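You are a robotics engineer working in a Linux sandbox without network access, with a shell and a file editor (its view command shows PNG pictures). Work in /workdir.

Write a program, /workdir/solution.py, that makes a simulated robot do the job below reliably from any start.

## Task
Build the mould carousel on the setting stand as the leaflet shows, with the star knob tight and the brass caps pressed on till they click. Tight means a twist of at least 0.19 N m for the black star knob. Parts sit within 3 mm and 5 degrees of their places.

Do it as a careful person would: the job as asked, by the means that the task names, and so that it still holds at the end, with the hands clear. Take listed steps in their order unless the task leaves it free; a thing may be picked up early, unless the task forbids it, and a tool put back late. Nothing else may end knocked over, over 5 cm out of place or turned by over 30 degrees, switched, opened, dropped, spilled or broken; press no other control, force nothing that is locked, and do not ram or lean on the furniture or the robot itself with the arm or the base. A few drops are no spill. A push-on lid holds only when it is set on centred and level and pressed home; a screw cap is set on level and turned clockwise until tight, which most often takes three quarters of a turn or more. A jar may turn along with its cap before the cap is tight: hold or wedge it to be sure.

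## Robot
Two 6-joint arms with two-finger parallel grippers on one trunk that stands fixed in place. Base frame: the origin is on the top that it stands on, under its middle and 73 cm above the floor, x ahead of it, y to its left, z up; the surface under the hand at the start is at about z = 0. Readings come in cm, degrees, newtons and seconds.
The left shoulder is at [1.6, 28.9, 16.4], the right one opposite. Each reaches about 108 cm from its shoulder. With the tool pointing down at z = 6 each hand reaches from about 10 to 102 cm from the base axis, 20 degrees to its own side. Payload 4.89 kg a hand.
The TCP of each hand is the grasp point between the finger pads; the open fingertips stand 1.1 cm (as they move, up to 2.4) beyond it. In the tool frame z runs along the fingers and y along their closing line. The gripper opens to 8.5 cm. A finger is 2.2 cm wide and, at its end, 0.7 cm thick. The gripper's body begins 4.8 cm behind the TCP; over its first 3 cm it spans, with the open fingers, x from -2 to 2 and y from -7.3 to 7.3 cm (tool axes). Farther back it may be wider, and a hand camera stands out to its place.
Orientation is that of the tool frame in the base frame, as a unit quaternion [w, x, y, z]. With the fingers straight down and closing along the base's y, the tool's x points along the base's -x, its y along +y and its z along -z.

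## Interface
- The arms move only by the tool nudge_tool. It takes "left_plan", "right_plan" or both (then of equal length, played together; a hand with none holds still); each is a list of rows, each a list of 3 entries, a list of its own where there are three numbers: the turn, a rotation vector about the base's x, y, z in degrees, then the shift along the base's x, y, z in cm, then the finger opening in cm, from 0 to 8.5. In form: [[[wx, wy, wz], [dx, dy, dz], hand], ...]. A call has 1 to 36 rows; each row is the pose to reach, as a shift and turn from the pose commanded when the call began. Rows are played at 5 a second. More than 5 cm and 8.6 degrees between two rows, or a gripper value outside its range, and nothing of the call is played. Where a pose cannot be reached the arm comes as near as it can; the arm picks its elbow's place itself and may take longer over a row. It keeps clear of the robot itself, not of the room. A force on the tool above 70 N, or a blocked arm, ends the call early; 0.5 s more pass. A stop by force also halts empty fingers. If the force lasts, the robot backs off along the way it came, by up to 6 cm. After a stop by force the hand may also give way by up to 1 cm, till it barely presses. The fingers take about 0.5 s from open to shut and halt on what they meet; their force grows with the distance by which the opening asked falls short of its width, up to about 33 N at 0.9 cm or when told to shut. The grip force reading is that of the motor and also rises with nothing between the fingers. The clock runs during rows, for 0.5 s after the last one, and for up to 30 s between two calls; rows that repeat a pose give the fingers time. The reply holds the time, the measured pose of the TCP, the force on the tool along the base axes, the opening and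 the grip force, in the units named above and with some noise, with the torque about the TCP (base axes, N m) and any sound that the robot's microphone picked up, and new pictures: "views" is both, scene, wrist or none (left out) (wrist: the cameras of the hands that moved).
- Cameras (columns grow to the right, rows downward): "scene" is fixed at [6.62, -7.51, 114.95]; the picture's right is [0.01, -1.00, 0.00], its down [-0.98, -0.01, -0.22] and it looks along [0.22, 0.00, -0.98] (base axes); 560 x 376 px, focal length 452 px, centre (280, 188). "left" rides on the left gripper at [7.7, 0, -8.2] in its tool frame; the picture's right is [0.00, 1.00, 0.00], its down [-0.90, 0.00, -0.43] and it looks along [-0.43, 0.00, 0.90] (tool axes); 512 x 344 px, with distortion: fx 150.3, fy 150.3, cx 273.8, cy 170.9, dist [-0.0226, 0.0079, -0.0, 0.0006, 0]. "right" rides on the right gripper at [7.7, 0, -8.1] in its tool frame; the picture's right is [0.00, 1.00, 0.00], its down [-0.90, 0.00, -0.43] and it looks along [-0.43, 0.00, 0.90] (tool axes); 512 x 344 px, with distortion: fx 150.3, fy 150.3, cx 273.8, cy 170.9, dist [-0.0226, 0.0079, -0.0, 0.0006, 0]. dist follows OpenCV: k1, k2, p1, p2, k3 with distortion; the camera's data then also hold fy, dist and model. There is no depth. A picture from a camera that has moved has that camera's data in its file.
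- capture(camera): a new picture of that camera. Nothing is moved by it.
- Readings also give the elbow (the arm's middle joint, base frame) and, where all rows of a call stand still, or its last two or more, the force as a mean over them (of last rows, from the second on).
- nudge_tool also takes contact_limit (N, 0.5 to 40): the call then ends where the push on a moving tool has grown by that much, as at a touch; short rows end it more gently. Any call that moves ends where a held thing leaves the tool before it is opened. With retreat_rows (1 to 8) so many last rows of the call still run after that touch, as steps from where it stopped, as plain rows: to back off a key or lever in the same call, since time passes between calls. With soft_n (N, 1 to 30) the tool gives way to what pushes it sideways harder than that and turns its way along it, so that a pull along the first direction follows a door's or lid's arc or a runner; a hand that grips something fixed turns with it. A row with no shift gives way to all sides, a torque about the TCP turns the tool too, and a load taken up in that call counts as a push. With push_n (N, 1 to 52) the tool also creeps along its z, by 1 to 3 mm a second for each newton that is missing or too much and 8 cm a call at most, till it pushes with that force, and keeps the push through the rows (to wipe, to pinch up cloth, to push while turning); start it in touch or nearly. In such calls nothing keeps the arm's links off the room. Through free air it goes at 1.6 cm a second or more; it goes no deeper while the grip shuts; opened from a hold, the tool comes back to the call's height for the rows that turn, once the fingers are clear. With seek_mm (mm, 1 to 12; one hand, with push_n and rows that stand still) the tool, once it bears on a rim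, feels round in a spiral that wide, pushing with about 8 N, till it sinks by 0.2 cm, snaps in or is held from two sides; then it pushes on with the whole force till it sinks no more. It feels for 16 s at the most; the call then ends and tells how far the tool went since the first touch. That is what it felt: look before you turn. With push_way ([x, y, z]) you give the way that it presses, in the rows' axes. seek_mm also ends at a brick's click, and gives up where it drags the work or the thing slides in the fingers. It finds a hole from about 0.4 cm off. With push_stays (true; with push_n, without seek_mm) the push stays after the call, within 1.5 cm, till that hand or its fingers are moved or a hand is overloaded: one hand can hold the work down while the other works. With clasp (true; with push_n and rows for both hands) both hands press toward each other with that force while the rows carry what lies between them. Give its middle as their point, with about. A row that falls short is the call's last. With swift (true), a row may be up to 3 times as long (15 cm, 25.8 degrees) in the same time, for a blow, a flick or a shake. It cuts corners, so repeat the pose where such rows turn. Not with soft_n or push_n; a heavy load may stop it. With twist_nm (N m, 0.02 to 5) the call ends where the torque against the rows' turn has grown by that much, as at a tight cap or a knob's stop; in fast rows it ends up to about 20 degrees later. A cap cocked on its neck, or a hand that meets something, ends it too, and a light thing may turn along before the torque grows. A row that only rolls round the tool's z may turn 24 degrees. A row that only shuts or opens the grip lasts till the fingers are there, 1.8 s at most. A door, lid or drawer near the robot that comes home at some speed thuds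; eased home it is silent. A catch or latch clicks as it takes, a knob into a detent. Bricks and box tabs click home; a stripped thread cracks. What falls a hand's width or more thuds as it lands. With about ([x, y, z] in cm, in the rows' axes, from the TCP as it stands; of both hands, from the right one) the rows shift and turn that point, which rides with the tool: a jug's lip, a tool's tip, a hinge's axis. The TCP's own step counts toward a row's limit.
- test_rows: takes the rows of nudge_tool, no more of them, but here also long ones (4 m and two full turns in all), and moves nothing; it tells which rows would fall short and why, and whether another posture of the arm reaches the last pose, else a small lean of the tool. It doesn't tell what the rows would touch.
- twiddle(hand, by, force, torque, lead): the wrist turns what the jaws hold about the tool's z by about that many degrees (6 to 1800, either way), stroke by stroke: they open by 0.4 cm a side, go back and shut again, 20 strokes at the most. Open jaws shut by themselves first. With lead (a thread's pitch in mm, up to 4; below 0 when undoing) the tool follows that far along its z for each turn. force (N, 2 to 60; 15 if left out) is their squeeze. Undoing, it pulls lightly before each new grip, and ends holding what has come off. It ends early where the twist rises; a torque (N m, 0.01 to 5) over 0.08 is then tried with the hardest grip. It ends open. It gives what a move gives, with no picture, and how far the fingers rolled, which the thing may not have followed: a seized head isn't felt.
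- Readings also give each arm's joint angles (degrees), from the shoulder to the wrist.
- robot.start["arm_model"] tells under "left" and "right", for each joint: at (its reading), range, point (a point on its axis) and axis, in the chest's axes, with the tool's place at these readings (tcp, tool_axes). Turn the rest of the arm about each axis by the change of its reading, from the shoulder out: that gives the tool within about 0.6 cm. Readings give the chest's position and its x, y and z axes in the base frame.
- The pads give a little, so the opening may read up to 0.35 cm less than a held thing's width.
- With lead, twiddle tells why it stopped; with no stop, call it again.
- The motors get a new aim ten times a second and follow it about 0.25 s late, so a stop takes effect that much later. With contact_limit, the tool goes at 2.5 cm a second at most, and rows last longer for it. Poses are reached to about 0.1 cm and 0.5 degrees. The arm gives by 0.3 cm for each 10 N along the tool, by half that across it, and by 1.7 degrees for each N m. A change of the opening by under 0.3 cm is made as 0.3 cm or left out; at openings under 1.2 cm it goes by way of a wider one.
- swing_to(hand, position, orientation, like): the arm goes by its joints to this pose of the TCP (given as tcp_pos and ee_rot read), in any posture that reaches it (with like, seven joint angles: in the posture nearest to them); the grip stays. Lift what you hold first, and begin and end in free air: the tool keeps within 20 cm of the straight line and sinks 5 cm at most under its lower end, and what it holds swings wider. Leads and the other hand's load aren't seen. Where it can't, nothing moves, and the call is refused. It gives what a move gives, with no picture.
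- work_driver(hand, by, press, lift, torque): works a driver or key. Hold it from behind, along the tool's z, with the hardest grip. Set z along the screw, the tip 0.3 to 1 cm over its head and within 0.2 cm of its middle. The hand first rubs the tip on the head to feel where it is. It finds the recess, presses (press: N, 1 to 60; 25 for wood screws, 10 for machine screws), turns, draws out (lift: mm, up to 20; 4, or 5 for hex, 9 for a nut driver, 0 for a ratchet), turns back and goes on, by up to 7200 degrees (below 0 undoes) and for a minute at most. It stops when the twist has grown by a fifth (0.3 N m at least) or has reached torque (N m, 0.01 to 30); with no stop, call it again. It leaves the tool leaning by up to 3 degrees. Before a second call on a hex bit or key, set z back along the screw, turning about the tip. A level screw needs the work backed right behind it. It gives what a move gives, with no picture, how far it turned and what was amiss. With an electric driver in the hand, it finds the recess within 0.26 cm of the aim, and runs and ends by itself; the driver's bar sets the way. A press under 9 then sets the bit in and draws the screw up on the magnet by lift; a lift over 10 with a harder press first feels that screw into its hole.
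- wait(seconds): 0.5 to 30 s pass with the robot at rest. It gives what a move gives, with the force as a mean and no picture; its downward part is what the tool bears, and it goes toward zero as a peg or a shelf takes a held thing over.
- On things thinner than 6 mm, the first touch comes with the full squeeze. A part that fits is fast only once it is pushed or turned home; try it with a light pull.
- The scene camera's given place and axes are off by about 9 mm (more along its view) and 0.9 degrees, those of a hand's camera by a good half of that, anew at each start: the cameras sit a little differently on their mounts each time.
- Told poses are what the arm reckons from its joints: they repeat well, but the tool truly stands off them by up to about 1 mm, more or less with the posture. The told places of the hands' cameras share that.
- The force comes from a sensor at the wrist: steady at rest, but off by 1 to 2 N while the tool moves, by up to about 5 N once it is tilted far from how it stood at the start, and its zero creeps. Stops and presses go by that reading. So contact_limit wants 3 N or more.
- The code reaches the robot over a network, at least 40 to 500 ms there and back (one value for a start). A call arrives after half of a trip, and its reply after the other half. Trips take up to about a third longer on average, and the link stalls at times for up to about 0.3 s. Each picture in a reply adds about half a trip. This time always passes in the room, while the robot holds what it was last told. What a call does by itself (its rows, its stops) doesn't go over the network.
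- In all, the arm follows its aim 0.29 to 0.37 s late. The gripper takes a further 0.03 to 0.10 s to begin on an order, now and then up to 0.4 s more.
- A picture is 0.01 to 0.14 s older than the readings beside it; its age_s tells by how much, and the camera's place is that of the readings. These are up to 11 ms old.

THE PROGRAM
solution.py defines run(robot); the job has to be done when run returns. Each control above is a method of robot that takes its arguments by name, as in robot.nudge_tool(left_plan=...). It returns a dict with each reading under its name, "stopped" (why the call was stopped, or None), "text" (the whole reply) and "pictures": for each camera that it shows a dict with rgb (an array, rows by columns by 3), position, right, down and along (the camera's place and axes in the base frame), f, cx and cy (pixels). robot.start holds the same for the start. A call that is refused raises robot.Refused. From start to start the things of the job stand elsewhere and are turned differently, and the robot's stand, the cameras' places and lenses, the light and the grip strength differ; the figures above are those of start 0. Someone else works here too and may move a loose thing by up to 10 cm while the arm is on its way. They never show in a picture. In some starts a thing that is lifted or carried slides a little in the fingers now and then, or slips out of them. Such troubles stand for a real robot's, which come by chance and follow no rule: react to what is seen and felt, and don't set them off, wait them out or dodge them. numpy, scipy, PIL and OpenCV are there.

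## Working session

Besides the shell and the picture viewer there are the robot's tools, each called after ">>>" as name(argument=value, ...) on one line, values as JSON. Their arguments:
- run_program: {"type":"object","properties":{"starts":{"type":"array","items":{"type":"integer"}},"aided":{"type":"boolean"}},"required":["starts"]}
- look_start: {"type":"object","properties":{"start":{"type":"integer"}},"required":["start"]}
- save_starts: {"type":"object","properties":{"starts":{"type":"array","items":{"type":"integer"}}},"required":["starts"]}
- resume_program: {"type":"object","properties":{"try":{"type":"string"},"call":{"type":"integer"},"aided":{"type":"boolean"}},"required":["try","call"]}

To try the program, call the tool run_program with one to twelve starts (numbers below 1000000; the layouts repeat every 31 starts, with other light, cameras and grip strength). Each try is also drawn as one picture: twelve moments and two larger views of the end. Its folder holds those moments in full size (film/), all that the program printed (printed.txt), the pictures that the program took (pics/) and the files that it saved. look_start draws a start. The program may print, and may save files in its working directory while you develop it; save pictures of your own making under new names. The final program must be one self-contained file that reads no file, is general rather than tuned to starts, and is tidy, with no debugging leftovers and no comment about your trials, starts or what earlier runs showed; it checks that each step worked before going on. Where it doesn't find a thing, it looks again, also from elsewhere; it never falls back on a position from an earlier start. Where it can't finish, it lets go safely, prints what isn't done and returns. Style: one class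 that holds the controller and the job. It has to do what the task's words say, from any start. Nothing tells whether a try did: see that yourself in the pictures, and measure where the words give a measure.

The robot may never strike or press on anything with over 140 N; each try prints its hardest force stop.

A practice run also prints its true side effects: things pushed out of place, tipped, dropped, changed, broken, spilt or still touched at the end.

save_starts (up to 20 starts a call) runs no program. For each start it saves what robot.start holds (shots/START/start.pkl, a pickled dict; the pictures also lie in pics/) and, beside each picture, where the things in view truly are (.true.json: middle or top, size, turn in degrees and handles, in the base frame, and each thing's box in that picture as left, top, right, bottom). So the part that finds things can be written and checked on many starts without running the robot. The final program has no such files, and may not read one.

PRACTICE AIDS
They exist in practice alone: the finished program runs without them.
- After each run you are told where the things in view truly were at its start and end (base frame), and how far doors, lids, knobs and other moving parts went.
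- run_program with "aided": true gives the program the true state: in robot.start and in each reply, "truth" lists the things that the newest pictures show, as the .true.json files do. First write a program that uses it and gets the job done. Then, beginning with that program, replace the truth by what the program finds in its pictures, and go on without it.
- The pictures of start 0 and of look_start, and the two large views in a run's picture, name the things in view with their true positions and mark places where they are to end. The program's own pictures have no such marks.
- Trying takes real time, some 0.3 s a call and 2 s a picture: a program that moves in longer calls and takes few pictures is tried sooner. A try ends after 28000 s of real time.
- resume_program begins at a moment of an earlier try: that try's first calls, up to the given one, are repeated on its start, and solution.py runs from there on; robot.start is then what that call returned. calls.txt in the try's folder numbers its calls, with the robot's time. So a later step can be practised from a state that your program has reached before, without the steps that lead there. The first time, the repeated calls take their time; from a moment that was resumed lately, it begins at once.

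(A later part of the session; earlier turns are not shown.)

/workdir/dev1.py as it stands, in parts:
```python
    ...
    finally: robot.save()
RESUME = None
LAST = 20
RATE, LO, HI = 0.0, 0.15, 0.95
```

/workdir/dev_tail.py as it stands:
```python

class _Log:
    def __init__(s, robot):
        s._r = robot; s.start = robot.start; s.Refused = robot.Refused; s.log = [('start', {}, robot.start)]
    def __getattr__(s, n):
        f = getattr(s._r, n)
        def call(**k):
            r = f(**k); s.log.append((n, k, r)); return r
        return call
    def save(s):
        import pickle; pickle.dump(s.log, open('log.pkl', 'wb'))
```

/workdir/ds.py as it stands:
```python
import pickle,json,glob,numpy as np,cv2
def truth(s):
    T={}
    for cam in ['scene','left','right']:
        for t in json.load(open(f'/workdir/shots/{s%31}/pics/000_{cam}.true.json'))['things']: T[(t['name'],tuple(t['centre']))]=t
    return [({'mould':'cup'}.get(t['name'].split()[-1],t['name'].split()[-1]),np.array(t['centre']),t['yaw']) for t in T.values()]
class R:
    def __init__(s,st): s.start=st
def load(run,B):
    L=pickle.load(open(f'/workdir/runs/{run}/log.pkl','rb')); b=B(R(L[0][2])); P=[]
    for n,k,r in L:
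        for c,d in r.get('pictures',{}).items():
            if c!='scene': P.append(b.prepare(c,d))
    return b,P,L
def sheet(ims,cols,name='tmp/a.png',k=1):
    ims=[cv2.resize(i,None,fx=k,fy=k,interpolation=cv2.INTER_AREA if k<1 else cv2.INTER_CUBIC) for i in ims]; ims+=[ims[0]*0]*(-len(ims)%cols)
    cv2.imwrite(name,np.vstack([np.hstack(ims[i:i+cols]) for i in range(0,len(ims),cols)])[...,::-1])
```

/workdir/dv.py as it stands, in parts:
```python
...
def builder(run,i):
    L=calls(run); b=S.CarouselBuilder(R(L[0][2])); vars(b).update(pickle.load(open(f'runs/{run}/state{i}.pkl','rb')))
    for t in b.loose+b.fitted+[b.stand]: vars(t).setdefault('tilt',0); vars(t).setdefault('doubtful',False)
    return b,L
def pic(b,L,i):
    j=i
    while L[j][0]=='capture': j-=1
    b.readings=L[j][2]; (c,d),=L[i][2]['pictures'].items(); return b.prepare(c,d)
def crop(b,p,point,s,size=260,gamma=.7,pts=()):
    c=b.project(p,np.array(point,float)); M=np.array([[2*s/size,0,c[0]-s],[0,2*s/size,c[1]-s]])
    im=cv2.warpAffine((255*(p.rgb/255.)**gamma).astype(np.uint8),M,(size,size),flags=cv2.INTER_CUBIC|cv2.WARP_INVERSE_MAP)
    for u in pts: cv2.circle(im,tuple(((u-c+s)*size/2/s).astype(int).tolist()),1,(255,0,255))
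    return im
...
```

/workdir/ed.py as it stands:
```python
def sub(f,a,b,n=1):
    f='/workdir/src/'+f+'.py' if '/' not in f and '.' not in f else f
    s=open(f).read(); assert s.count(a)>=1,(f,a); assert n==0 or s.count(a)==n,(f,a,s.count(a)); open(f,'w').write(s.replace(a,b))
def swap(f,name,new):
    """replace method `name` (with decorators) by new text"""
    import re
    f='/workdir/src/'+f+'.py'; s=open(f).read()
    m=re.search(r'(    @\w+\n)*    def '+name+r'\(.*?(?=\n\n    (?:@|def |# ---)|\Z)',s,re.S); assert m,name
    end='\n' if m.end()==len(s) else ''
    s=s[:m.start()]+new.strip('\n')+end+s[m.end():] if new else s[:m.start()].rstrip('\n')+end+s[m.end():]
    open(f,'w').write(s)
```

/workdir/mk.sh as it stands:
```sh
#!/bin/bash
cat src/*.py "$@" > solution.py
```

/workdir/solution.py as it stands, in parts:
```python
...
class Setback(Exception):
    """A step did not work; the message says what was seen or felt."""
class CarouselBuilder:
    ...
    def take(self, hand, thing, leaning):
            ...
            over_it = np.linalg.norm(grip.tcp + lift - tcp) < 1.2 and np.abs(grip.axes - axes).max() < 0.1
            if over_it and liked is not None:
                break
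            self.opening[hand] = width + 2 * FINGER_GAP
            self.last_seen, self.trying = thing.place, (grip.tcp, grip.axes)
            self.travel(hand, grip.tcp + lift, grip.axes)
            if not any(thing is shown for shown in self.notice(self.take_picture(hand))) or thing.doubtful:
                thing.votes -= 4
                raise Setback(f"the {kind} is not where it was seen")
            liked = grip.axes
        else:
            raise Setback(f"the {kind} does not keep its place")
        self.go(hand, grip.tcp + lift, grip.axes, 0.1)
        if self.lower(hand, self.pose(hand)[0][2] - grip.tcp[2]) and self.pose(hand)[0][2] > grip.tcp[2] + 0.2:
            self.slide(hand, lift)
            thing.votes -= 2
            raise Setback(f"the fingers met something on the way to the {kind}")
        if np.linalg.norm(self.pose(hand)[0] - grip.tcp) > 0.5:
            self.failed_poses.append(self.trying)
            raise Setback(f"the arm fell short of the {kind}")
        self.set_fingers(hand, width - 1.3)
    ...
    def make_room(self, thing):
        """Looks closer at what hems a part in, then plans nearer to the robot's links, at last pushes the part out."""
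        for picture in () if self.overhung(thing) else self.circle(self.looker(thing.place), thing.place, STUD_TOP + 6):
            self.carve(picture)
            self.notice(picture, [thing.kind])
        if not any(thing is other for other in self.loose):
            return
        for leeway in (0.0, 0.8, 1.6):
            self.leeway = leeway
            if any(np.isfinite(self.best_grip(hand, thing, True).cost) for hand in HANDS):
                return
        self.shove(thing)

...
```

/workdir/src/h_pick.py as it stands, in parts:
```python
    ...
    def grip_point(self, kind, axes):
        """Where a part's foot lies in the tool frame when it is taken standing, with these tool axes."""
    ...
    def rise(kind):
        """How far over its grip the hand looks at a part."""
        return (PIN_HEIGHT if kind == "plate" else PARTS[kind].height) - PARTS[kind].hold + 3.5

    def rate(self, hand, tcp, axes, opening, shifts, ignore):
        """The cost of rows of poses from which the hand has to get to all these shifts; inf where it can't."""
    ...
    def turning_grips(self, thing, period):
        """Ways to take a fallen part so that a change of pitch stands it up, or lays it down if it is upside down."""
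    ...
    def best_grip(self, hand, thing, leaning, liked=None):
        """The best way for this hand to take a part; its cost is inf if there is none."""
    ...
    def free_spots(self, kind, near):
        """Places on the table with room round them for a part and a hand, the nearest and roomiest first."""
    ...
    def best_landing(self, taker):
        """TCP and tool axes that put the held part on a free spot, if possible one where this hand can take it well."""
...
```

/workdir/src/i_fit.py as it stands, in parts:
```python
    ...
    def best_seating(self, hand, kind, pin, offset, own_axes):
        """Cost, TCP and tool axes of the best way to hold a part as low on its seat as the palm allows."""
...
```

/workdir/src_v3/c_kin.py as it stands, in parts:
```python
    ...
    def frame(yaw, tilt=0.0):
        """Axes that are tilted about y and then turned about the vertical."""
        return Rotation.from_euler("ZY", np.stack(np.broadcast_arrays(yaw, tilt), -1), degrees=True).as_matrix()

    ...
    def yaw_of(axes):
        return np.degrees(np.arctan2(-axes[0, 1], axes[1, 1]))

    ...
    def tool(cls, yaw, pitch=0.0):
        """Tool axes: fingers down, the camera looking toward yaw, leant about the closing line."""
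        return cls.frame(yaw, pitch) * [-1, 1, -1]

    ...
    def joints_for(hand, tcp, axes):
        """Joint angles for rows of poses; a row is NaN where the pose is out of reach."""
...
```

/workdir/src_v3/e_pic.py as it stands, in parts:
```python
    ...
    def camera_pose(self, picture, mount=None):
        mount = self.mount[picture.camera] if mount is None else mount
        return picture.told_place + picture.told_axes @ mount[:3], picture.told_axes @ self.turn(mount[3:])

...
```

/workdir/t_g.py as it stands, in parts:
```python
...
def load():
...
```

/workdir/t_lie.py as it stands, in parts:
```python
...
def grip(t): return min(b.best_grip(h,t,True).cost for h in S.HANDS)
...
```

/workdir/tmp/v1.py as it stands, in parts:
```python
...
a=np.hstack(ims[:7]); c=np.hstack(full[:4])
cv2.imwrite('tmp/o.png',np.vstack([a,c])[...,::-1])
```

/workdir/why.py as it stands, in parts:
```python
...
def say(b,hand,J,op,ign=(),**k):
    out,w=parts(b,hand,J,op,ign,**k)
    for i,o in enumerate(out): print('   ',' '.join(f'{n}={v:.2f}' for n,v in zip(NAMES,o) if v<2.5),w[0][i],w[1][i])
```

```bash
cd /workdir && cat > tmp/v3.py <<'E'
import sys; sys.path.insert(0,'/workdir')
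from why import *
import time
b,L=builder('033_start121',14)
t=[t for t in b.loose if t.kind=='cup'][0]; print(t.place,b.side_wall,b.leeway)
for wm,fg in ((0.9,0.8),(0.6,0.8),(0.9,0.5),(0.6,0.5),(0.5,0.4)):
  S.WALL_MARGIN,S.FINGER_GAP=wm,fg
  for h in S.HANDS:
    for lw in np.arange(0,1.7,.1):
        b.leeway=lw; t0=time.time(); g=b.best_grip(h,t,True)
        if np.isfinite(g.cost):
            print(wm,fg,h,round(lw,1),round(g.cost,1),g.pitch,g.axes[:,2],round(time.time()-t0,1)); say(b,h,b.joints_for(h,g.tcp,g.axes),4.1+2*fg,[t]); break
E
python3 tmp/v3.py; python3 - <<'E'
import pickle,glob,numpy as np
# wall estimates by layout
import collections; d=collections.defaultdict(list)
for r in sorted(glob.glob('/workdir/runs/02[3-9]*')+glob.glob('/workdir/runs/03*')):
    try: s=pickle.load(open(r+'/state1.pkl','rb'))
    except Exception: continue
    d[int(r.split('start')[1])%31].append((s['side_wall'],s['back_wall']))
for k in sorted(d): print(k,[(float(a),float(b)) for a,b in d[k]])
E
```

```text
[ 18.68 -46.89   0.  ] -53.5 0.0
0.9 0.8 left 0.3 9.5 60 [-0.84 -0.22 -0.5 ] 0.6
    wall=0.29 neighbour=1.46 otherlinks=-0.24 (0, 17) (15, 0)
0.9 0.8 right 0.8 9.4 70 [-0.79 -0.5  -0.34] 0.3
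    wall=0.25 ownlinks=-0.75 forearm=1.69 (15, 0) (0, 7)
0.6 0.8 left 0.3 9.5 60 [-0.84 -0.22 -0.5 ] 0.6
    wall=0.59 neighbour=1.46 otherlinks=-0.24 (0, 17) (15, 0)
0.6 0.8 right 0.8 9.4 70 [-0.79 -0.5  -0.34] 0.3
    wall=0.55 ownlinks=-0.75 forearm=1.69 (15, 0) (0, 7)
0.9 0.5 left 0.2 10.3 70 [-0.9  -0.28 -0.34] 0.6
    wall=0.84 neighbour=1.56 otherlinks=-0.14 (0, 17) (15, 0)
0.9 0.5 right 0.7 9.1 65 [-0.76 -0.49 -0.42] 0.3
    wall=0.07 ownlinks=-0.66 forearm=1.46 (15, 0) (0, 7)
0.6 0.5 left 0.2 10.3 70 [-0.9  -0.28 -0.34] 0.6
    wall=1.14 neighbour=1.56 otherlinks=-0.14 (0, 17) (15, 0)
0.6 0.5 right 0.7 9.1 65 [-0.76 -0.49 -0.42] 0.3
    wall=0.37 ownlinks=-0.66 forearm=1.46 (15, 0) (0, 7)
0.5 0.4 left 0.2 9.6 60 [-0.84 -0.22 -0.5 ] 0.6
    wall=0.69 neighbour=1.53 otherlinks=-0.17 (0, 17) (15, 0)
0.5 0.4 right 0.6 9.4 70 [-0.79 -0.5  -0.34] 0.3
    wall=0.65 ownlinks=-0.55 forearm=1.69 (15, 0) (0, 7)
0 [(-53.75, 74.0)]
1 [(-53.75, 74.25), (-53.5, 74.25)]
2 [(-53.75, 74.5), (-54.25, 74.5)]
3 [(-53.75, 74.25), (-53.5, 73.75)]
4 [(-53.75, 74.0), (-53.75, 74.25)]
5 [(-59.25, 74.75), (-58.75, 74.25)]
6 [(-84.25, 74.25), (-83.5, 74.0)]
7 [(-53.75, 74.25), (-53.75, 74.0)]
8 [(-53.75, 74.0), (-53.5, 74.25)]
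9 [(-53.75, 74.25), (-53.75, 74.0)]
10 [(-58.75, 74.0), (-58.5, 74.0)]
11 [(-63.75, 74.0), (-63.75, 74.25), (-63.75, 74.0)]
12 [(-53.5, 74.0), (-53.75, 74.25)]
13 [(-68.75, 69.0), (-68.5, 69.0)]
14 [(-53.75, 74.25), (-53.75, 74.25)]
15 [(-73.75, 74.25), (-73.75, 74.0), (-74.0, 74.25)]
16 [(-53.75, 69.0), (-54.0, 69.25), (-53.75, 69.0)]
17 [(-53.5, 74.0), (-53.75, 73.75)]
18 [(-73.5, 74.0), (-73.75, 74.25)]
19 [(-63.5, 74.0), (-63.5, 74.0)]
20 [(-93.5, 74.25), (-94.0, 73.75)]
21 [(-63.75, 74.25), (-63.75, 74.0), (-64.0, 74.25)]
22 [(-54.0, 74.0), (-54.0, 74.0), (-53.75, 73.75)]
23 [(-94.0, 74.25), (-93.5, 74.25), (-93.75, 74.0)]
24 [(-93.75, 74.25), (-93.75, 74.25), (-93.75, 74.25), (-94.0, 74.0)]
25 [(-53.5, 73.75), (-53.5, 74.0), (-53.75, 74.0)]
26 [(-53.75, 74.25), (-53.75, 74.25), (-53.75, 74.25)]
27 [(-53.75, 74.0), (-53.75, 74.25), (-53.5, 73.75)]
28 [(-54.0, 74.0), (-54.0, 74.25), (-53.5, 74.0)]
29 [(-54.0, 74.25), (-53.75, 74.5)]
30 [(-53.75, 74.0), (-53.75, 74.0)]
```

```bash
cd /workdir && cat > tmp/p.py <<'E'
import sys; sys.path.insert(0,'/workdir')
from ed import *
sub('i_fit','for leeway in (0.0, 0.8, 1.6):','for leeway in np.arange(0, 1.7, 0.15):')
sub('h_pick','''                raise Setback(f"the {kind} is not where it was seen")
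            liked = grip.axes
''','''                raise Setback(f"the {kind} is not where it was seen")
            if leaning and self.leeway and np.linalg.norm(thing.place - self.last_seen) < 0.3:
                break
            liked = grip.axes
''')
E
python3 tmp/p.py && ./mk.sh dev1.py dev_tail.py && sed -i 's/^RESUME = None/RESUME = ("033_start121",14)/; s/^LAST = 20/LAST = 15/' solution.py
```

```text
(no output)
```

>>> resume_program(try="033_start121", call=449)

```text
start 121: the program ran to its end; ended at 1091 s after 33 calls; force stops 0; side effects: none; picture: runs/035_start121/film.png
truly, at the start (base frame, cm): bronze thrust collar middle [48.9, -13.8, 0.5], turned 158.0 degrees; carousel plate middle [35.5, 25.4, 3.5], turned 9.0 degrees; red spacer sleeve middle [49.9, 18.6, 1.5], turned -175.0 degrees; clamp washer middle [59.0, 29.0, 0.4], turned 54.0 degrees; blue seat ring middle [10.8, -10.3, 0.5], turned -163.0 degrees; nylon cup mould middle [34.0, 8.6, 2.3], turned -38.0 degrees; blue seat ring middle [22.3, -20.2, 0.5], turned 92.0 degrees; nylon cup mould middle [43.0, -44.9, 2.3], turned -114.0 degrees; blue seat ring middle [53.0, -47.2, 0.5], turned 38.0 degrees; nylon cup mould middle [26.5, -29.5, 2.3], turned 69.0 degrees; blue seat ring middle [44.7, -21.9, 0.5], turned -83.0 degrees; nylon cup mould middle [18.6, -47.0, 2.3], turned -16.0 degrees; blue seat ring middle [27.2, -44.3, 0.5], turned -126.0 degrees; nylon cup mould middle [50.8, -35.2, 2.3], turned -40.0 degrees; brass mould cap middle [25.3, -3.8, 0.7], turned -54.0 degrees; brass mould cap middle [36.3, -19.9, 0.7], turned -86.0 degrees
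truly, at the end (base frame, cm): carousel plate middle [35.7, -1.0, 8.5], turned -18.0 degrees; red spacer sleeve middle [35.7, -1.0, 10.1], turned 164.0 degrees; clamp washer middle [35.7, -1.0, 12.0], turned 44.0 degrees; blue seat ring middle [37.8, -7.2, 6.1], turned 171.0 degrees; nylon cup mould middle [42.3, -0.9, 8.8], turned -54.0 degrees; blue seat ring middle [37.7, 5.3, 6.1], turned 71.0 degrees; nylon cup mould middle [30.4, -4.8, 8.8], turned -45.0 degrees; blue seat ring middle [30.4, -4.9, 6.1], turned 52.0 degrees; nylon cup mould middle [37.7, 5.3, 8.8], turned 56.0 degrees; blue seat ring middle [42.4, -0.9, 6.1], turned -51.0 degrees; nylon cup mould middle [37.8, -7.3, 8.8], turned 19.0 degrees; blue seat ring middle [30.4, 2.9, 6.1], turned -115.0 degrees; nylon cup mould middle [30.4, 2.9, 8.8], turned -38.0 degrees; brass mould cap middle [17.0, -2.4, 0.7], turned 40.0 degrees; brass mould cap middle [36.3, -19.9, 0.7], turned -86.0 degrees; brass mould cap middle [22.3, 6.5, 0.7], turned 93.0 degrees
The carousel is built: the knob is tight and all five caps are pressed on.
```

```bash
cd /workdir && python3 sm.py 035 | grep -v PRINT; ./mk.sh dev1.py dev_tail.py && sed -i 's/^RESUME = None/RESUME = ("033_start111",9)/; s/^LAST = 20/LAST = 10/' solution.py
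```

```text
035_start121 step 15 calls 33 seeks 0 slips 
```

>>> resume_program(try="033_start111", call=442)

```text
start 111: the program ran to its end; ended at 1176 s after 56 calls; force stops 0; side effects: none; picture: runs/036_start111/film.png
truly, at the start (base frame, cm): bronze thrust collar middle [47.6, -2.4, 0.5], turned -116.0 degrees; carousel plate middle [32.5, 4.1, 3.5], turned -92.0 degrees; red spacer sleeve middle [47.2, -9.5, 1.5], turned 25.0 degrees; clamp washer middle [45.8, 16.0, 0.4], turned -93.0 degrees; blue seat ring middle [24.1, -26.7, 0.5], turned -74.0 degrees; nylon cup mould middle [39.5, -10.8, 2.3], turned -112.0 degrees; blue seat ring middle [27.8, -66.7, 0.5], turned 127.0 degrees; nylon cup mould middle [29.3, -46.8, 2.3], turned -51.0 degrees; blue seat ring middle [48.6, -30.0, 0.5], turned -8.0 degrees; blue seat ring middle [20.2, -48.7, 0.5], turned -160.0 degrees; nylon cup mould middle [46.8, -53.9, 2.3], turned -130.0 degrees; blue seat ring middle [65.0, -58.5, 0.5], turned 173.0 degrees; nylon cup mould middle [41.2, -65.0, 2.3], turned -6.0 degrees; brass mould cap middle [20.1, -16.5, 0.7], turned -12.0 degrees; brass mould cap middle [47.4, -45.5, 0.7], turned 51.0 degrees; brass mould cap middle [61.0, 4.8, 0.7], turned 88.0 degrees
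truly, at the end (base frame, cm): carousel plate middle [35.8, -21.0, 8.5], turned -88.0 degrees; red spacer sleeve middle [35.7, -21.0, 10.1], turned 36.0 degrees; clamp washer middle [35.7, -21.0, 12.0], turned -122.0 degrees; blue seat ring middle [42.4, -20.7, 6.1], turned -43.0 degrees; nylon cup mould middle [17.0, -7.8, 2.3], turned -42.0 degrees; blue seat ring middle [38.1, -27.2, 6.1], turned -114.0 degrees; nylon cup mould middle [29.3, -46.8, 2.3], turned -51.0 degrees; blue seat ring middle [30.2, -17.3, 6.1], turned -109.0 degrees; nylon cup mould middle [6.7, -61.0, 2.3], turned -51.0 degrees; blue seat ring middle [30.6, -25.1, 6.1], turned -99.0 degrees; nylon cup mould middle [46.8, -53.9, 2.3], turned -130.0 degrees; blue seat ring middle [37.6, -14.6, 6.1], turned -125.0 degrees; nylon cup mould middle [41.2, -65.0, 2.3], turned -6.0 degrees; brass mould cap middle [20.1, -16.5, 0.7], turned -12.0 degrees; brass mould cap middle [47.4, -45.5, 0.7], turned 51.0 degrees; brass mould cap middle [61.0, 4.8, 0.7], turned 88.0 degrees
The carousel is built: the knob is tight and all five caps are pressed on.
```

```bash
cd /workdir && python3 lg.py 036_start111 o | cut -c1-200 | head -50; ./mk.sh dev1.py dev_tail.py && sed -i 's/^RESUME = None/RESUME = ("033_start135",19)/' solution.py
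```

```text
  s 9 ('ring', 4) 0
  n SETBACK no loose ring is to be seen
  n examined ring [39.57 -2.52  0.  ] -0.0 0 3 3 [2.08 0.8 ]
41 1145s l nudg 20 {'contact_limit': 5} [39.56 -2.51  2.2 ] [0.7 0.6 0.5] [-0.08  0.12  0.02] 6.84 
  n slip ring 0.06 [0.  0.  2.2] -0.01
  n aim [ 0.08 -0.02  5.  ] 2.43
52 1166s l nudg 28 {'contact_limit': 5} [ 38.1  -27.19   7.83] [ 1.1 -0.1  3.1] [0.03 0.15 0.01] 5.16 
  n down [-0.04 -0.02  0.03]
  n seen ring left
  s 10 ('cup', 0) 55
```

>>> resume_program(try="033_start135", call=607)

```text
start 135: the program ran to its end; ended at 1835 s after 198 calls; force stops 0; side effects: none; picture: runs/037_start135/film.png
truly, at the start (base frame, cm): bronze thrust collar middle [45.8, 0.1, 0.5], turned -112.0 degrees; carousel plate middle [31.8, 14.0, 3.5], turned -93.0 degrees; red spacer sleeve middle [53.6, 24.5, 1.5], turned 0.0 degrees; clamp washer middle [46.0, 8.8, 0.4], turned 126.0 degrees; blue seat ring middle [28.9, -23.5, 0.5], turned 2.0 degrees; nylon cup mould middle [32.6, -53.7, 2.3], turned -126.0 degrees; blue seat ring middle [40.2, -31.7, 0.5], turned -173.0 degrees; nylon cup mould middle [49.0, -13.4, 2.3], turned 168.0 degrees; blue seat ring middle [22.5, -58.4, 0.5], turned 94.0 degrees; nylon cup mould middle [53.3, -38.0, 2.3], turned -69.0 degrees; blue seat ring middle [27.2, -33.1, 0.5], turned 62.0 degrees; nylon cup mould middle [22.0, -42.4, 2.3], turned 90.0 degrees; blue seat ring middle [37.6, -22.9, 0.5], turned -46.0 degrees; nylon cup mould middle [48.7, -22.2, 2.3], turned 131.0 degrees; brass mould cap middle [32.1, -1.6, 0.7], turned 165.0 degrees; brass mould cap middle [32.5, -42.4, 0.7], turned 103.0 degrees
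truly, at the end (base frame, cm): carousel plate middle [35.7, -11.0, 8.5], turned -90.0 degrees; blue seat ring middle [30.4, -7.1, 6.1], turned -37.0 degrees; nylon cup mould middle [30.3, -14.9, 8.8], turned -53.0 degrees; blue seat ring middle [42.3, -10.9, 6.1], turned -128.0 degrees; nylon cup mould middle [37.7, -4.7, 8.8], turned -158.0 degrees; blue seat ring middle [37.8, -17.2, 6.1], turned 66.0 degrees; nylon cup mould middle [30.4, -7.1, 8.8], turned -52.0 degrees; blue seat ring middle [30.4, -14.9, 6.1], turned 127.0 degrees; nylon cup mould middle [37.8, -17.2, 8.8], turned 170.0 degrees; blue seat ring middle [37.7, -4.7, 6.1], turned -50.0 degrees; nylon cup mould middle [42.3, -11.0, 8.8], turned 136.0 degrees; brass mould cap middle [37.8, -17.2, 11.8], turned -85.0 degrees; brass mould cap middle [42.3, -11.0, 11.8], turned 119.0 degrees; brass mould cap middle [37.7, -4.7, 11.8], turned -79.0 degrees; brass mould cap middle [30.3, -7.1, 11.8], turned 14.0 degrees; brass mould cap middle [30.4, -14.9, 11.8], turned -98.0 degrees
The carousel is built: the knob is tight and all five caps are pressed on.
```

```bash
cd /workdir && python3 lg.py 037_start135 o | cut -c1-200 | head -50
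```

```text
  s 19 ('cap', 4) 0
  n SETBACK no loose cap is to be seen
  n examined cap [ -0.75 -11.21   1.3 ] 126.33 90 3 3 [1.15 1.86 1.02]
58 1488s r nudg 21 {'contact_limit': 5} [ -1.32 -10.37   2.66] [ 0.3 -0.5  1.4] [0.03 0.04 0.03] 4.21 
63 1500s r nudg 21 {'contact_limit': 5} [ 14.96 -11.93   2.65] [-0.2 -0.5  1.8] [0.01 0.03 0.  ] 2.55  21 : the force on the tool changed 
  n examined cap [ 14.92 -11.58   1.3 ] -140.24 90 3 3 [1.33 1.87 1.12]
77 1541s r nudg 21 {'contact_limit': 5} [ 13.76 -12.53   2.67] [-0.1 -0.2  1.5] [0.01 0.02 0.  ] 4.23 
82 1552s r nudg 21 {'contact_limit': 5} [14.25 -8.08  2.67] [-0.1 -0.2  1.9] [0.01 0.   0.  ] 2.53  21 : the force on the tool changed 
  n examined cap [13.81 -6.58  1.3 ] -77.4 90 3 3 [1.23 1.85 1.16]
  n SETBACK the cap is not where it was seen
  n examined cap [13.91 -6.61  1.3 ] -79.08 90 3 3 [1.12 1.88 1.03]
105 1615s l nudg 21 {'contact_limit': 5} [14.44 -8.98  2.77] [ 0.9  0.8 -0.2] [-0.1   0.14  0.07] 4.23 
110 1624s l nudg 21 {'contact_limit': 5} [15.23 -8.91  2.77] [-0.1  0.1  0. ] [-0.09  0.02  0.  ] 2.55  21 : the force on the tool changed 
  n examined cap [14.53 -7.99  1.3 ] 119.24 90 3 3 [1.11 1.86 1.05]
122 1652s l nudg 21 {'contact_limit': 5} [14.54 -8.04  2.81] [-0.1  0.3  0. ] [-0.08  0.05  0.  ] 4.16 
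127 1663s l nudg 21 {'contact_limit': 5} [20.02  2.33  2.82] [-0.1  0.3  0.6] [-0.08  0.01  0.  ] 2.6  20 : the force on the tool changed 
  n examined cap [21.17  4.57  1.3 ] -59.43 90 3 3 [1.33 2.11 1.12]
139 1692s l nudg 21 {'contact_limit': 5} [22.4   2.63  2.79] [ 0.   0.3 -0.3] [-0.05  0.05  0.02] 4.16 
144 1702s l nudg 22 {'contact_limit': 5} [15.7   3.8   2.77] [0.4 0.9 3.2] [-0.03  0.09  0.03] 2.55 
  n examined cap [13.88  5.19  1.3 ] -41.85 90 3 3 [1.34 2.01 1.22]
157 1738s l nudg 21 {'contact_limit': 5} [15.61  3.71  2.88] [-0.2  0.5  0.1] [-0.13  0.    0.04] 4.16 
163 1754s l nudg 21 {'contact_limit': 5} [15.52  8.24  2.28] [-0.4  0.9  3.4] [-0.23 -0.02  0.12] 2.6 
  n examined cap [14.   8.2  0. ] -0.0 0 3 3 [2.07 1.48 1.61]
179 1799s l nudg 21 {'contact_limit': 5} [14.05  8.3   2.69] [0.  0.6 0.4] [-0.07  0.02  0.02] 4.21 
  n slip cap -0.01 [0.03 0.   2.69] -0.03
  n aim [ 0.04 -0.01  5.  ] 0.26
190 1818s l nudg 13 {'contact_limit': 5} [ 37.83 -17.17  13.92] [-0.7 -0.5  1.4] [ 0.01 -0.03  0.02] 2.6 
  n down [-0.01  0.03  0.13]
191 1821s l nudg 12 {'push_n': 24} [ 37.92 -17.33  13.36] [-2.9 -0.3 22. ] [0.29 0.06 0.13] 2.6 heard: snap
  n press [ 37.9  -17.31  10.67] True
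192 1824s l nudg 12 {'push_n': 3} [ 37.86 -17.18  13.47] [-0.1 -0.1  0.9] [0.04 0.   0.02] 2.6 
  n centre -0.12
193 1825s l nudg 2 {'contact_limit': 8} [ 37.83 -17.21  13.47] [1.5 2.1 3.1] [ 0.05  0.   -0.03] 2.6 
  n centre -0.08
194 1826s l nudg 2 {'contact_limit': 8} [ 37.73 -17.26  13.48] [ 2.5 -0.4  2.8] [ 0.08 -0.04 -0.03] 2.6 
  n centre 0.03
  n seen cap left
  s 20 ('cap', 4) 197
```

```bash
cd /workdir && python3 lg.py 036_start111 a 0:42 | cut -c1-120 | head -40; cat > tmp/v6.py <<'E'
import sys; sys.path.insert(0,'/workdir')
from dv import *
b,L=builder('036_start111',9); ims=[]
for i in range(1,42):
    if L[i][0]!='capture': continue
    p=pic(b,L,i); lens=b.camera_pose(p)[0]
    if np.hypot(lens[0]-41,lens[1]+1.5)<45:
        im=crop(b,p,[41,-1.5,1],40,200); cv2.putText(im,str(i),(5,20),0,.7,(255,255,0),2); ims.append(im)
cv2.imwrite('tmp/o.png',np.hstack(ims[:9])[...,::-1])
E
python3 tmp/v6.py
```

```text
  s 9 ('ring', 4) 0
  n SETBACK no loose ring is to be seen
1 1039s l nudg 4 {} [13.42 28.62 68.44] [0.5 1.  0.3] [-0.14  0.08  0.02] 8.52 
2 1042s r nudg 12 {} [ 28.98 -58.81  21.01] [ 0.2 -0.4  1.4] [0.07 0.03 0.01] 6.36 
4 1047s r nudg 20 {} [ 29.07 -58.8   20.98] [ 0.  -1.   1.4] [ 0.14 -0.01  0.02] 6.36 
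5 1050s r nudg 12 {} [ 29.02 -58.77  20.97] [-0.3 -0.7  0.7] [ 0.11 -0.06  0.01] 6.36 
7 1055s r nudg 17 {} [ 28.96 -58.77  21.07] [-0.6 -1.2  0.9] [ 0.17 -0.1   0.01] 6.36 
9 1060s r nudg 19 {} [ 32.02 -61.72  20.96] [ 0.1 -0.5  1.2] [0.06 0.   0.04] 6.36 
11 1064s r nudg 11 {} [  8.02 -61.8   21.01] [ 0.2 -1.   1.1] [0.15 0.03 0.02] 6.36 
13 1069s r nudg 19 {} [ 31.93 -37.72  21.02] [-0.9 -1.1  0.8] [ 0.16 -0.15  0.02] 6.36 
15 1075s r nudg 20 {} [ 30.   -34.46  13.52] [ 0.3 -1.3  1.2] [0.2  0.03 0.03] 6.36 
16 1078s r nudg 11 {} [ 28.12 -32.72  10.03] [-0.2 -1.1  1.3] [ 0.16 -0.04  0.03] 6.36 
18 1081s r nudg 10 {} [ 43.63 -38.27   9.94] [-0.8 -0.3  1.3] [ 0.05 -0.13  0.02] 6.36 
20 1085s r nudg 14 {} [ 52.47 -58.26  21.06] [-0.6 -0.2  0.5] [ 0.04 -0.08  0.02] 6.36 
22 1090s r nudg 20 {} [ 13.39 -28.57  68.46] [ 0.2 -0.8  1. ] [0.12 0.01 0.02] 6.36 
23 1097s l nudg 31 {} [ 25.03 -37.72  20.94] [0.7 0.2 0.5] [0.   0.11 0.04] 8.52 
25 1105s l nudg 31 {} [13.43 28.55 68.51] [0.5 0.6 0.1] [-0.07  0.07  0.02] 8.52 
26 1110s r nudg 20 {} [ 55.92 -36.89  26.35] [-0.7 -0.7  0.9] [ 0.11 -0.12  0.02] 6.36 
27 1111s r nudg 3 {} [ 55.96 -37.71  21.07] [ 0.3 -0.9  1.4] [0.14 0.04 0.03] 6.36 
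29 1116s r nudg 19 {} [ 13.46 -28.62  68.41] [ 0.1 -0.8  1.4] [0.12 0.02 0.02] 6.36 
30 1122s l nudg 24 {} [ 20.42 -15.46   9.94] [0.6 0.4 0.6] [-0.05  0.09  0.02] 8.52 
32 1124s l nudg 8 {} [39.58 -2.45  9.46] [0.5 0.  0.2] [0.   0.07 0.01] 8.52 
34 1129s l nudg 17 {} [39.57 -2.48  9.41] [0.3 0.4 0.3] [-0.04  0.04  0.03] 8.52 
36 1133s l nudg 17 {} [39.63 -2.54  9.37] [ 0.9  0.7 -0.2] [-0.1   0.13  0.02] 8.52 
  n examined ring [39.57 -2.52  0.  ] -0.0 0 3 3 [2.08 0.8 ]
38 1139s l nudg 21 {} [39.59 -2.49  6.58] [0.9 0.4 0.9] [-0.05  0.11  0.04] 6.84 
39 1140s l nudg 2 {} [39.58 -2.5   6.47] [0.6 0.1 0.3] [0.   0.11 0.01] 6.84 
41 1145s l nudg 20 {'contact_limit': 5} [39.56 -2.51  2.2 ] [0.7 0.6 0.5] [-0.08  0.12  0.02] 6.84 
42 1147s l nudg 2 {} [39.55 -2.51  2.2 ] [0.8 0.  0.3] [0.01 0.11 0.02] 5.16 
```

View /workdir/tmp/o.png

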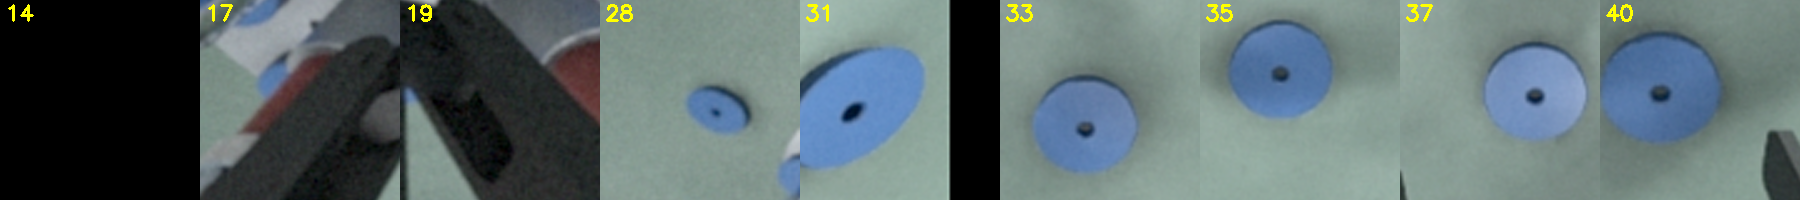

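```bash
cd /workdir && cat > tmp/v7.py <<'E'
import sys; sys.path.insert(0,'/workdir')
from why import *
b,L=builder('037_start135',19); b.readings=L[-1][2]
for pl,yaw in (([-0.75,-11.21],126.33),([14.92,-11.58],-140.24),([13.81,-6.58],-77.4),([14.53,-7.99],119.24),([21.17,4.57],-59.43),([13.88,5.19],-41.85)):
    t=NS(kind='cap',place=np.array([*pl,1.3]),yaw=yaw,tilt=90,votes=4,doubtful=False); b.loose=[t]
    print(pl,yaw)
    for h in S.HANDS:
        axes, feet, offsets, yaws, costs, tilts, pitches=b.turning_grips(t,15)
        tcp = feet - np.einsum("nij,nj->ni", axes, offsets)
        r=b.rate(h,tcp,axes,4.2,np.linspace(0.2*S.UP,b.rise('cap')*S.UP,4),[t])
        ok=(tilts==0)
        g=b.best_grip(h,t,True)
        print('  ',h,'best',round(g.cost,1),getattr(g,'tilt',None),getattr(g,'pitch',None),'turnable costs',(r+costs)[ok].round(1), 'direct', b.best_grip(h,t,False).cost)
E
python3 tmp/v7.py; python3 lg.py 037_start135 a 58:66 | cut -c1-100
```

```text
[-0.75, -11.21] 126.33
   left best inf None None turnable costs [inf inf inf inf inf inf inf inf inf inf] direct inf
   right best inf None None turnable costs [inf inf inf inf inf inf inf inf inf inf] direct inf
[14.92, -11.58] -140.24
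   left best 11.9 90 30 turnable costs [inf inf inf inf inf inf inf inf inf inf] direct 11.879058228050555
   right best 9.8 90 -5 turnable costs [inf inf inf inf inf inf inf inf inf inf] direct 9.77604861255826
[13.81, -6.58] -77.4
   left best 2.4 0 65 turnable costs [inf inf inf 2.4 3.  inf inf inf inf inf] direct 2.4433042019760687
   right best 7.6 90 -15 turnable costs [inf inf inf inf inf inf inf inf inf inf] direct 7.5562105464227205
[14.53, -7.99] 119.24
   left best 11.8 90 40 turnable costs [inf inf inf inf inf inf inf inf inf inf] direct 11.846131158246363
   right best 12.2 90 -10 turnable costs [inf inf inf inf inf inf inf inf inf inf] direct 12.205884754385075
[21.17, 4.57] -59.43
   left best 9.0 90 25 turnable costs [inf inf inf inf inf inf inf inf inf inf] direct 8.955667834500105
   right best 9.2 90 5 turnable costs [inf inf inf inf inf inf inf inf inf inf] direct 9.248356010840784
[13.88, 5.19] -41.85
   left best 3.4 0 60 turnable costs [inf 4.6 3.4 4.8 inf inf inf inf inf inf] direct 3.3835774198724735
   right best 3.0 0 60 turnable costs [inf 4.3 3.  4.4 inf inf inf inf inf inf] direct 2.980962694752676
58 1488s r nudg 21 {'contact_limit': 5} [ -1.32 -10.37   2.66] [ 0.3 -0.5  1.4] [0.03 0.04 0.03] 4.2
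59 1489s r nudg 2 {} [ -1.32 -10.37   2.65] [ 0.1 -0.4  1.2] [0.03 0.03 0.02] 2.55 
61 1491s r nudg 4 {} [ -1.3  -10.42   7.32] [ 0.2 -0.4 -0.2] [ 0.05  0.06 -0.01] 2.55 
62 1495s r nudg 15 {} [ 14.9  -11.99   7.31] [-0.4 -0.9  0.1] [ 0.14 -0.05 -0.03] 2.55 
63 1500s r nudg 21 {'contact_limit': 5} [ 14.96 -11.93   2.65] [-0.2 -0.5  1.8] [0.01 0.03 0.  ] 2.5
64 1501s r nudg 2 {} [ 14.96 -11.92   2.65] [0.1 0.  1. ] [ 0.01  0.05 -0.01] 3.89 
65 1502s r nudg 3 {} [ 14.93 -11.93   7.31] [-0.1  0.1  0.6] [ 0.    0.   -0.04] 3.84 
66 1507s r nudg 20 {} [ 13.51 -28.58  68.41] [ 0.4 -0.3  0.5] [ 0.05  0.08 -0.01] 3.84 
```

```bash
cd /workdir && cat > tmp/v8.py <<'E'
import sys; sys.path.insert(0,'/workdir')
from why import *
import time
b,L=builder('037_start135',19); b.readings=L[-1][2]
up=b.tool(0.); print({h:b.best_seating(h,'cap',4,b.grip_point('cap',up),up.T)[0] for h in S.HANDS})
for pl,yaw,h in (([14.92,-11.58],-140.24,'right'),([14.53,-7.99],119.24,'left'),([21.17,4.57],-59.43,'left')):
    t=NS(kind='cap',place=np.array([*pl,1.3]),yaw=yaw,tilt=90,votes=4,doubtful=False); b.loose=[t]; b.held=None
    g=b.best_grip(h,t,True); b.loose=[]
    b.held=NS(hand=h,thing=t,offset=g.offset,aside=0,axes=g.axes.T@b.frame(g.yaw,90),tilt=g.tilt,pitch=g.pitch,seating=None,propped=False)
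    b.pose=lambda hand:(g.tcp,g.axes)
    for taker in S.HANDS:
        t0=time.time(); tcp,ax=b.best_landing(taker)
        there=NS(kind='cap',place=tcp+ax@g.offset,yaw=b.yaw_of(ax@b.held.axes),tilt=90)
        print(pl,h,'taker',taker,there.place,round(there.yaw),[round(b.best_grip(k,there,True).cost,1) for k in S.HANDS],round(time.time()-t0,1))
    print(b.free_spots('cap',t.place*[1,1,0])[:150].min(0),b.free_spots('cap',t.place*[1,1,0])[:150].max(0))
E
python3 tmp/v8.py
```

```text
{'left': np.float64(0.01148469319506047), 'right': np.float64(0.25654058818157643)}
[14.92, -11.58] right taker left [17.   -6.75  1.3 ] -80 [np.float64(0.9), np.float64(2.3)] 0.5
[14.92, -11.58] right taker right [ 14.   -18.75   1.3 ] 80 [np.float64(4.2), np.float64(0.8)] 0.6
[ 14.   -48.75   0.  ] [41.   26.25  0.  ]
[14.53, -7.99] left taker left [20.    2.25  1.3 ] 100 [np.float64(0.6), np.float64(0.8)] 0.7
[14.53, -7.99] left taker right [ 17.   -18.75   1.3 ] 160 [np.float64(12.4), np.float64(0.9)] 0.6
[ 14.   -45.75   0.  ] [44.   29.25  0.  ]
[21.17, 4.57] left taker left [17.   11.25  1.3 ] -40 [np.float64(0.8), np.float64(0.5)] 0.6
[21.17, 4.57] left taker right [20.    8.25  1.3 ] -40 [np.float64(7.7), np.float64(1.4)] 0.3
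[ 14.   -36.75   0.  ] [53.   41.25  0.  ]
```

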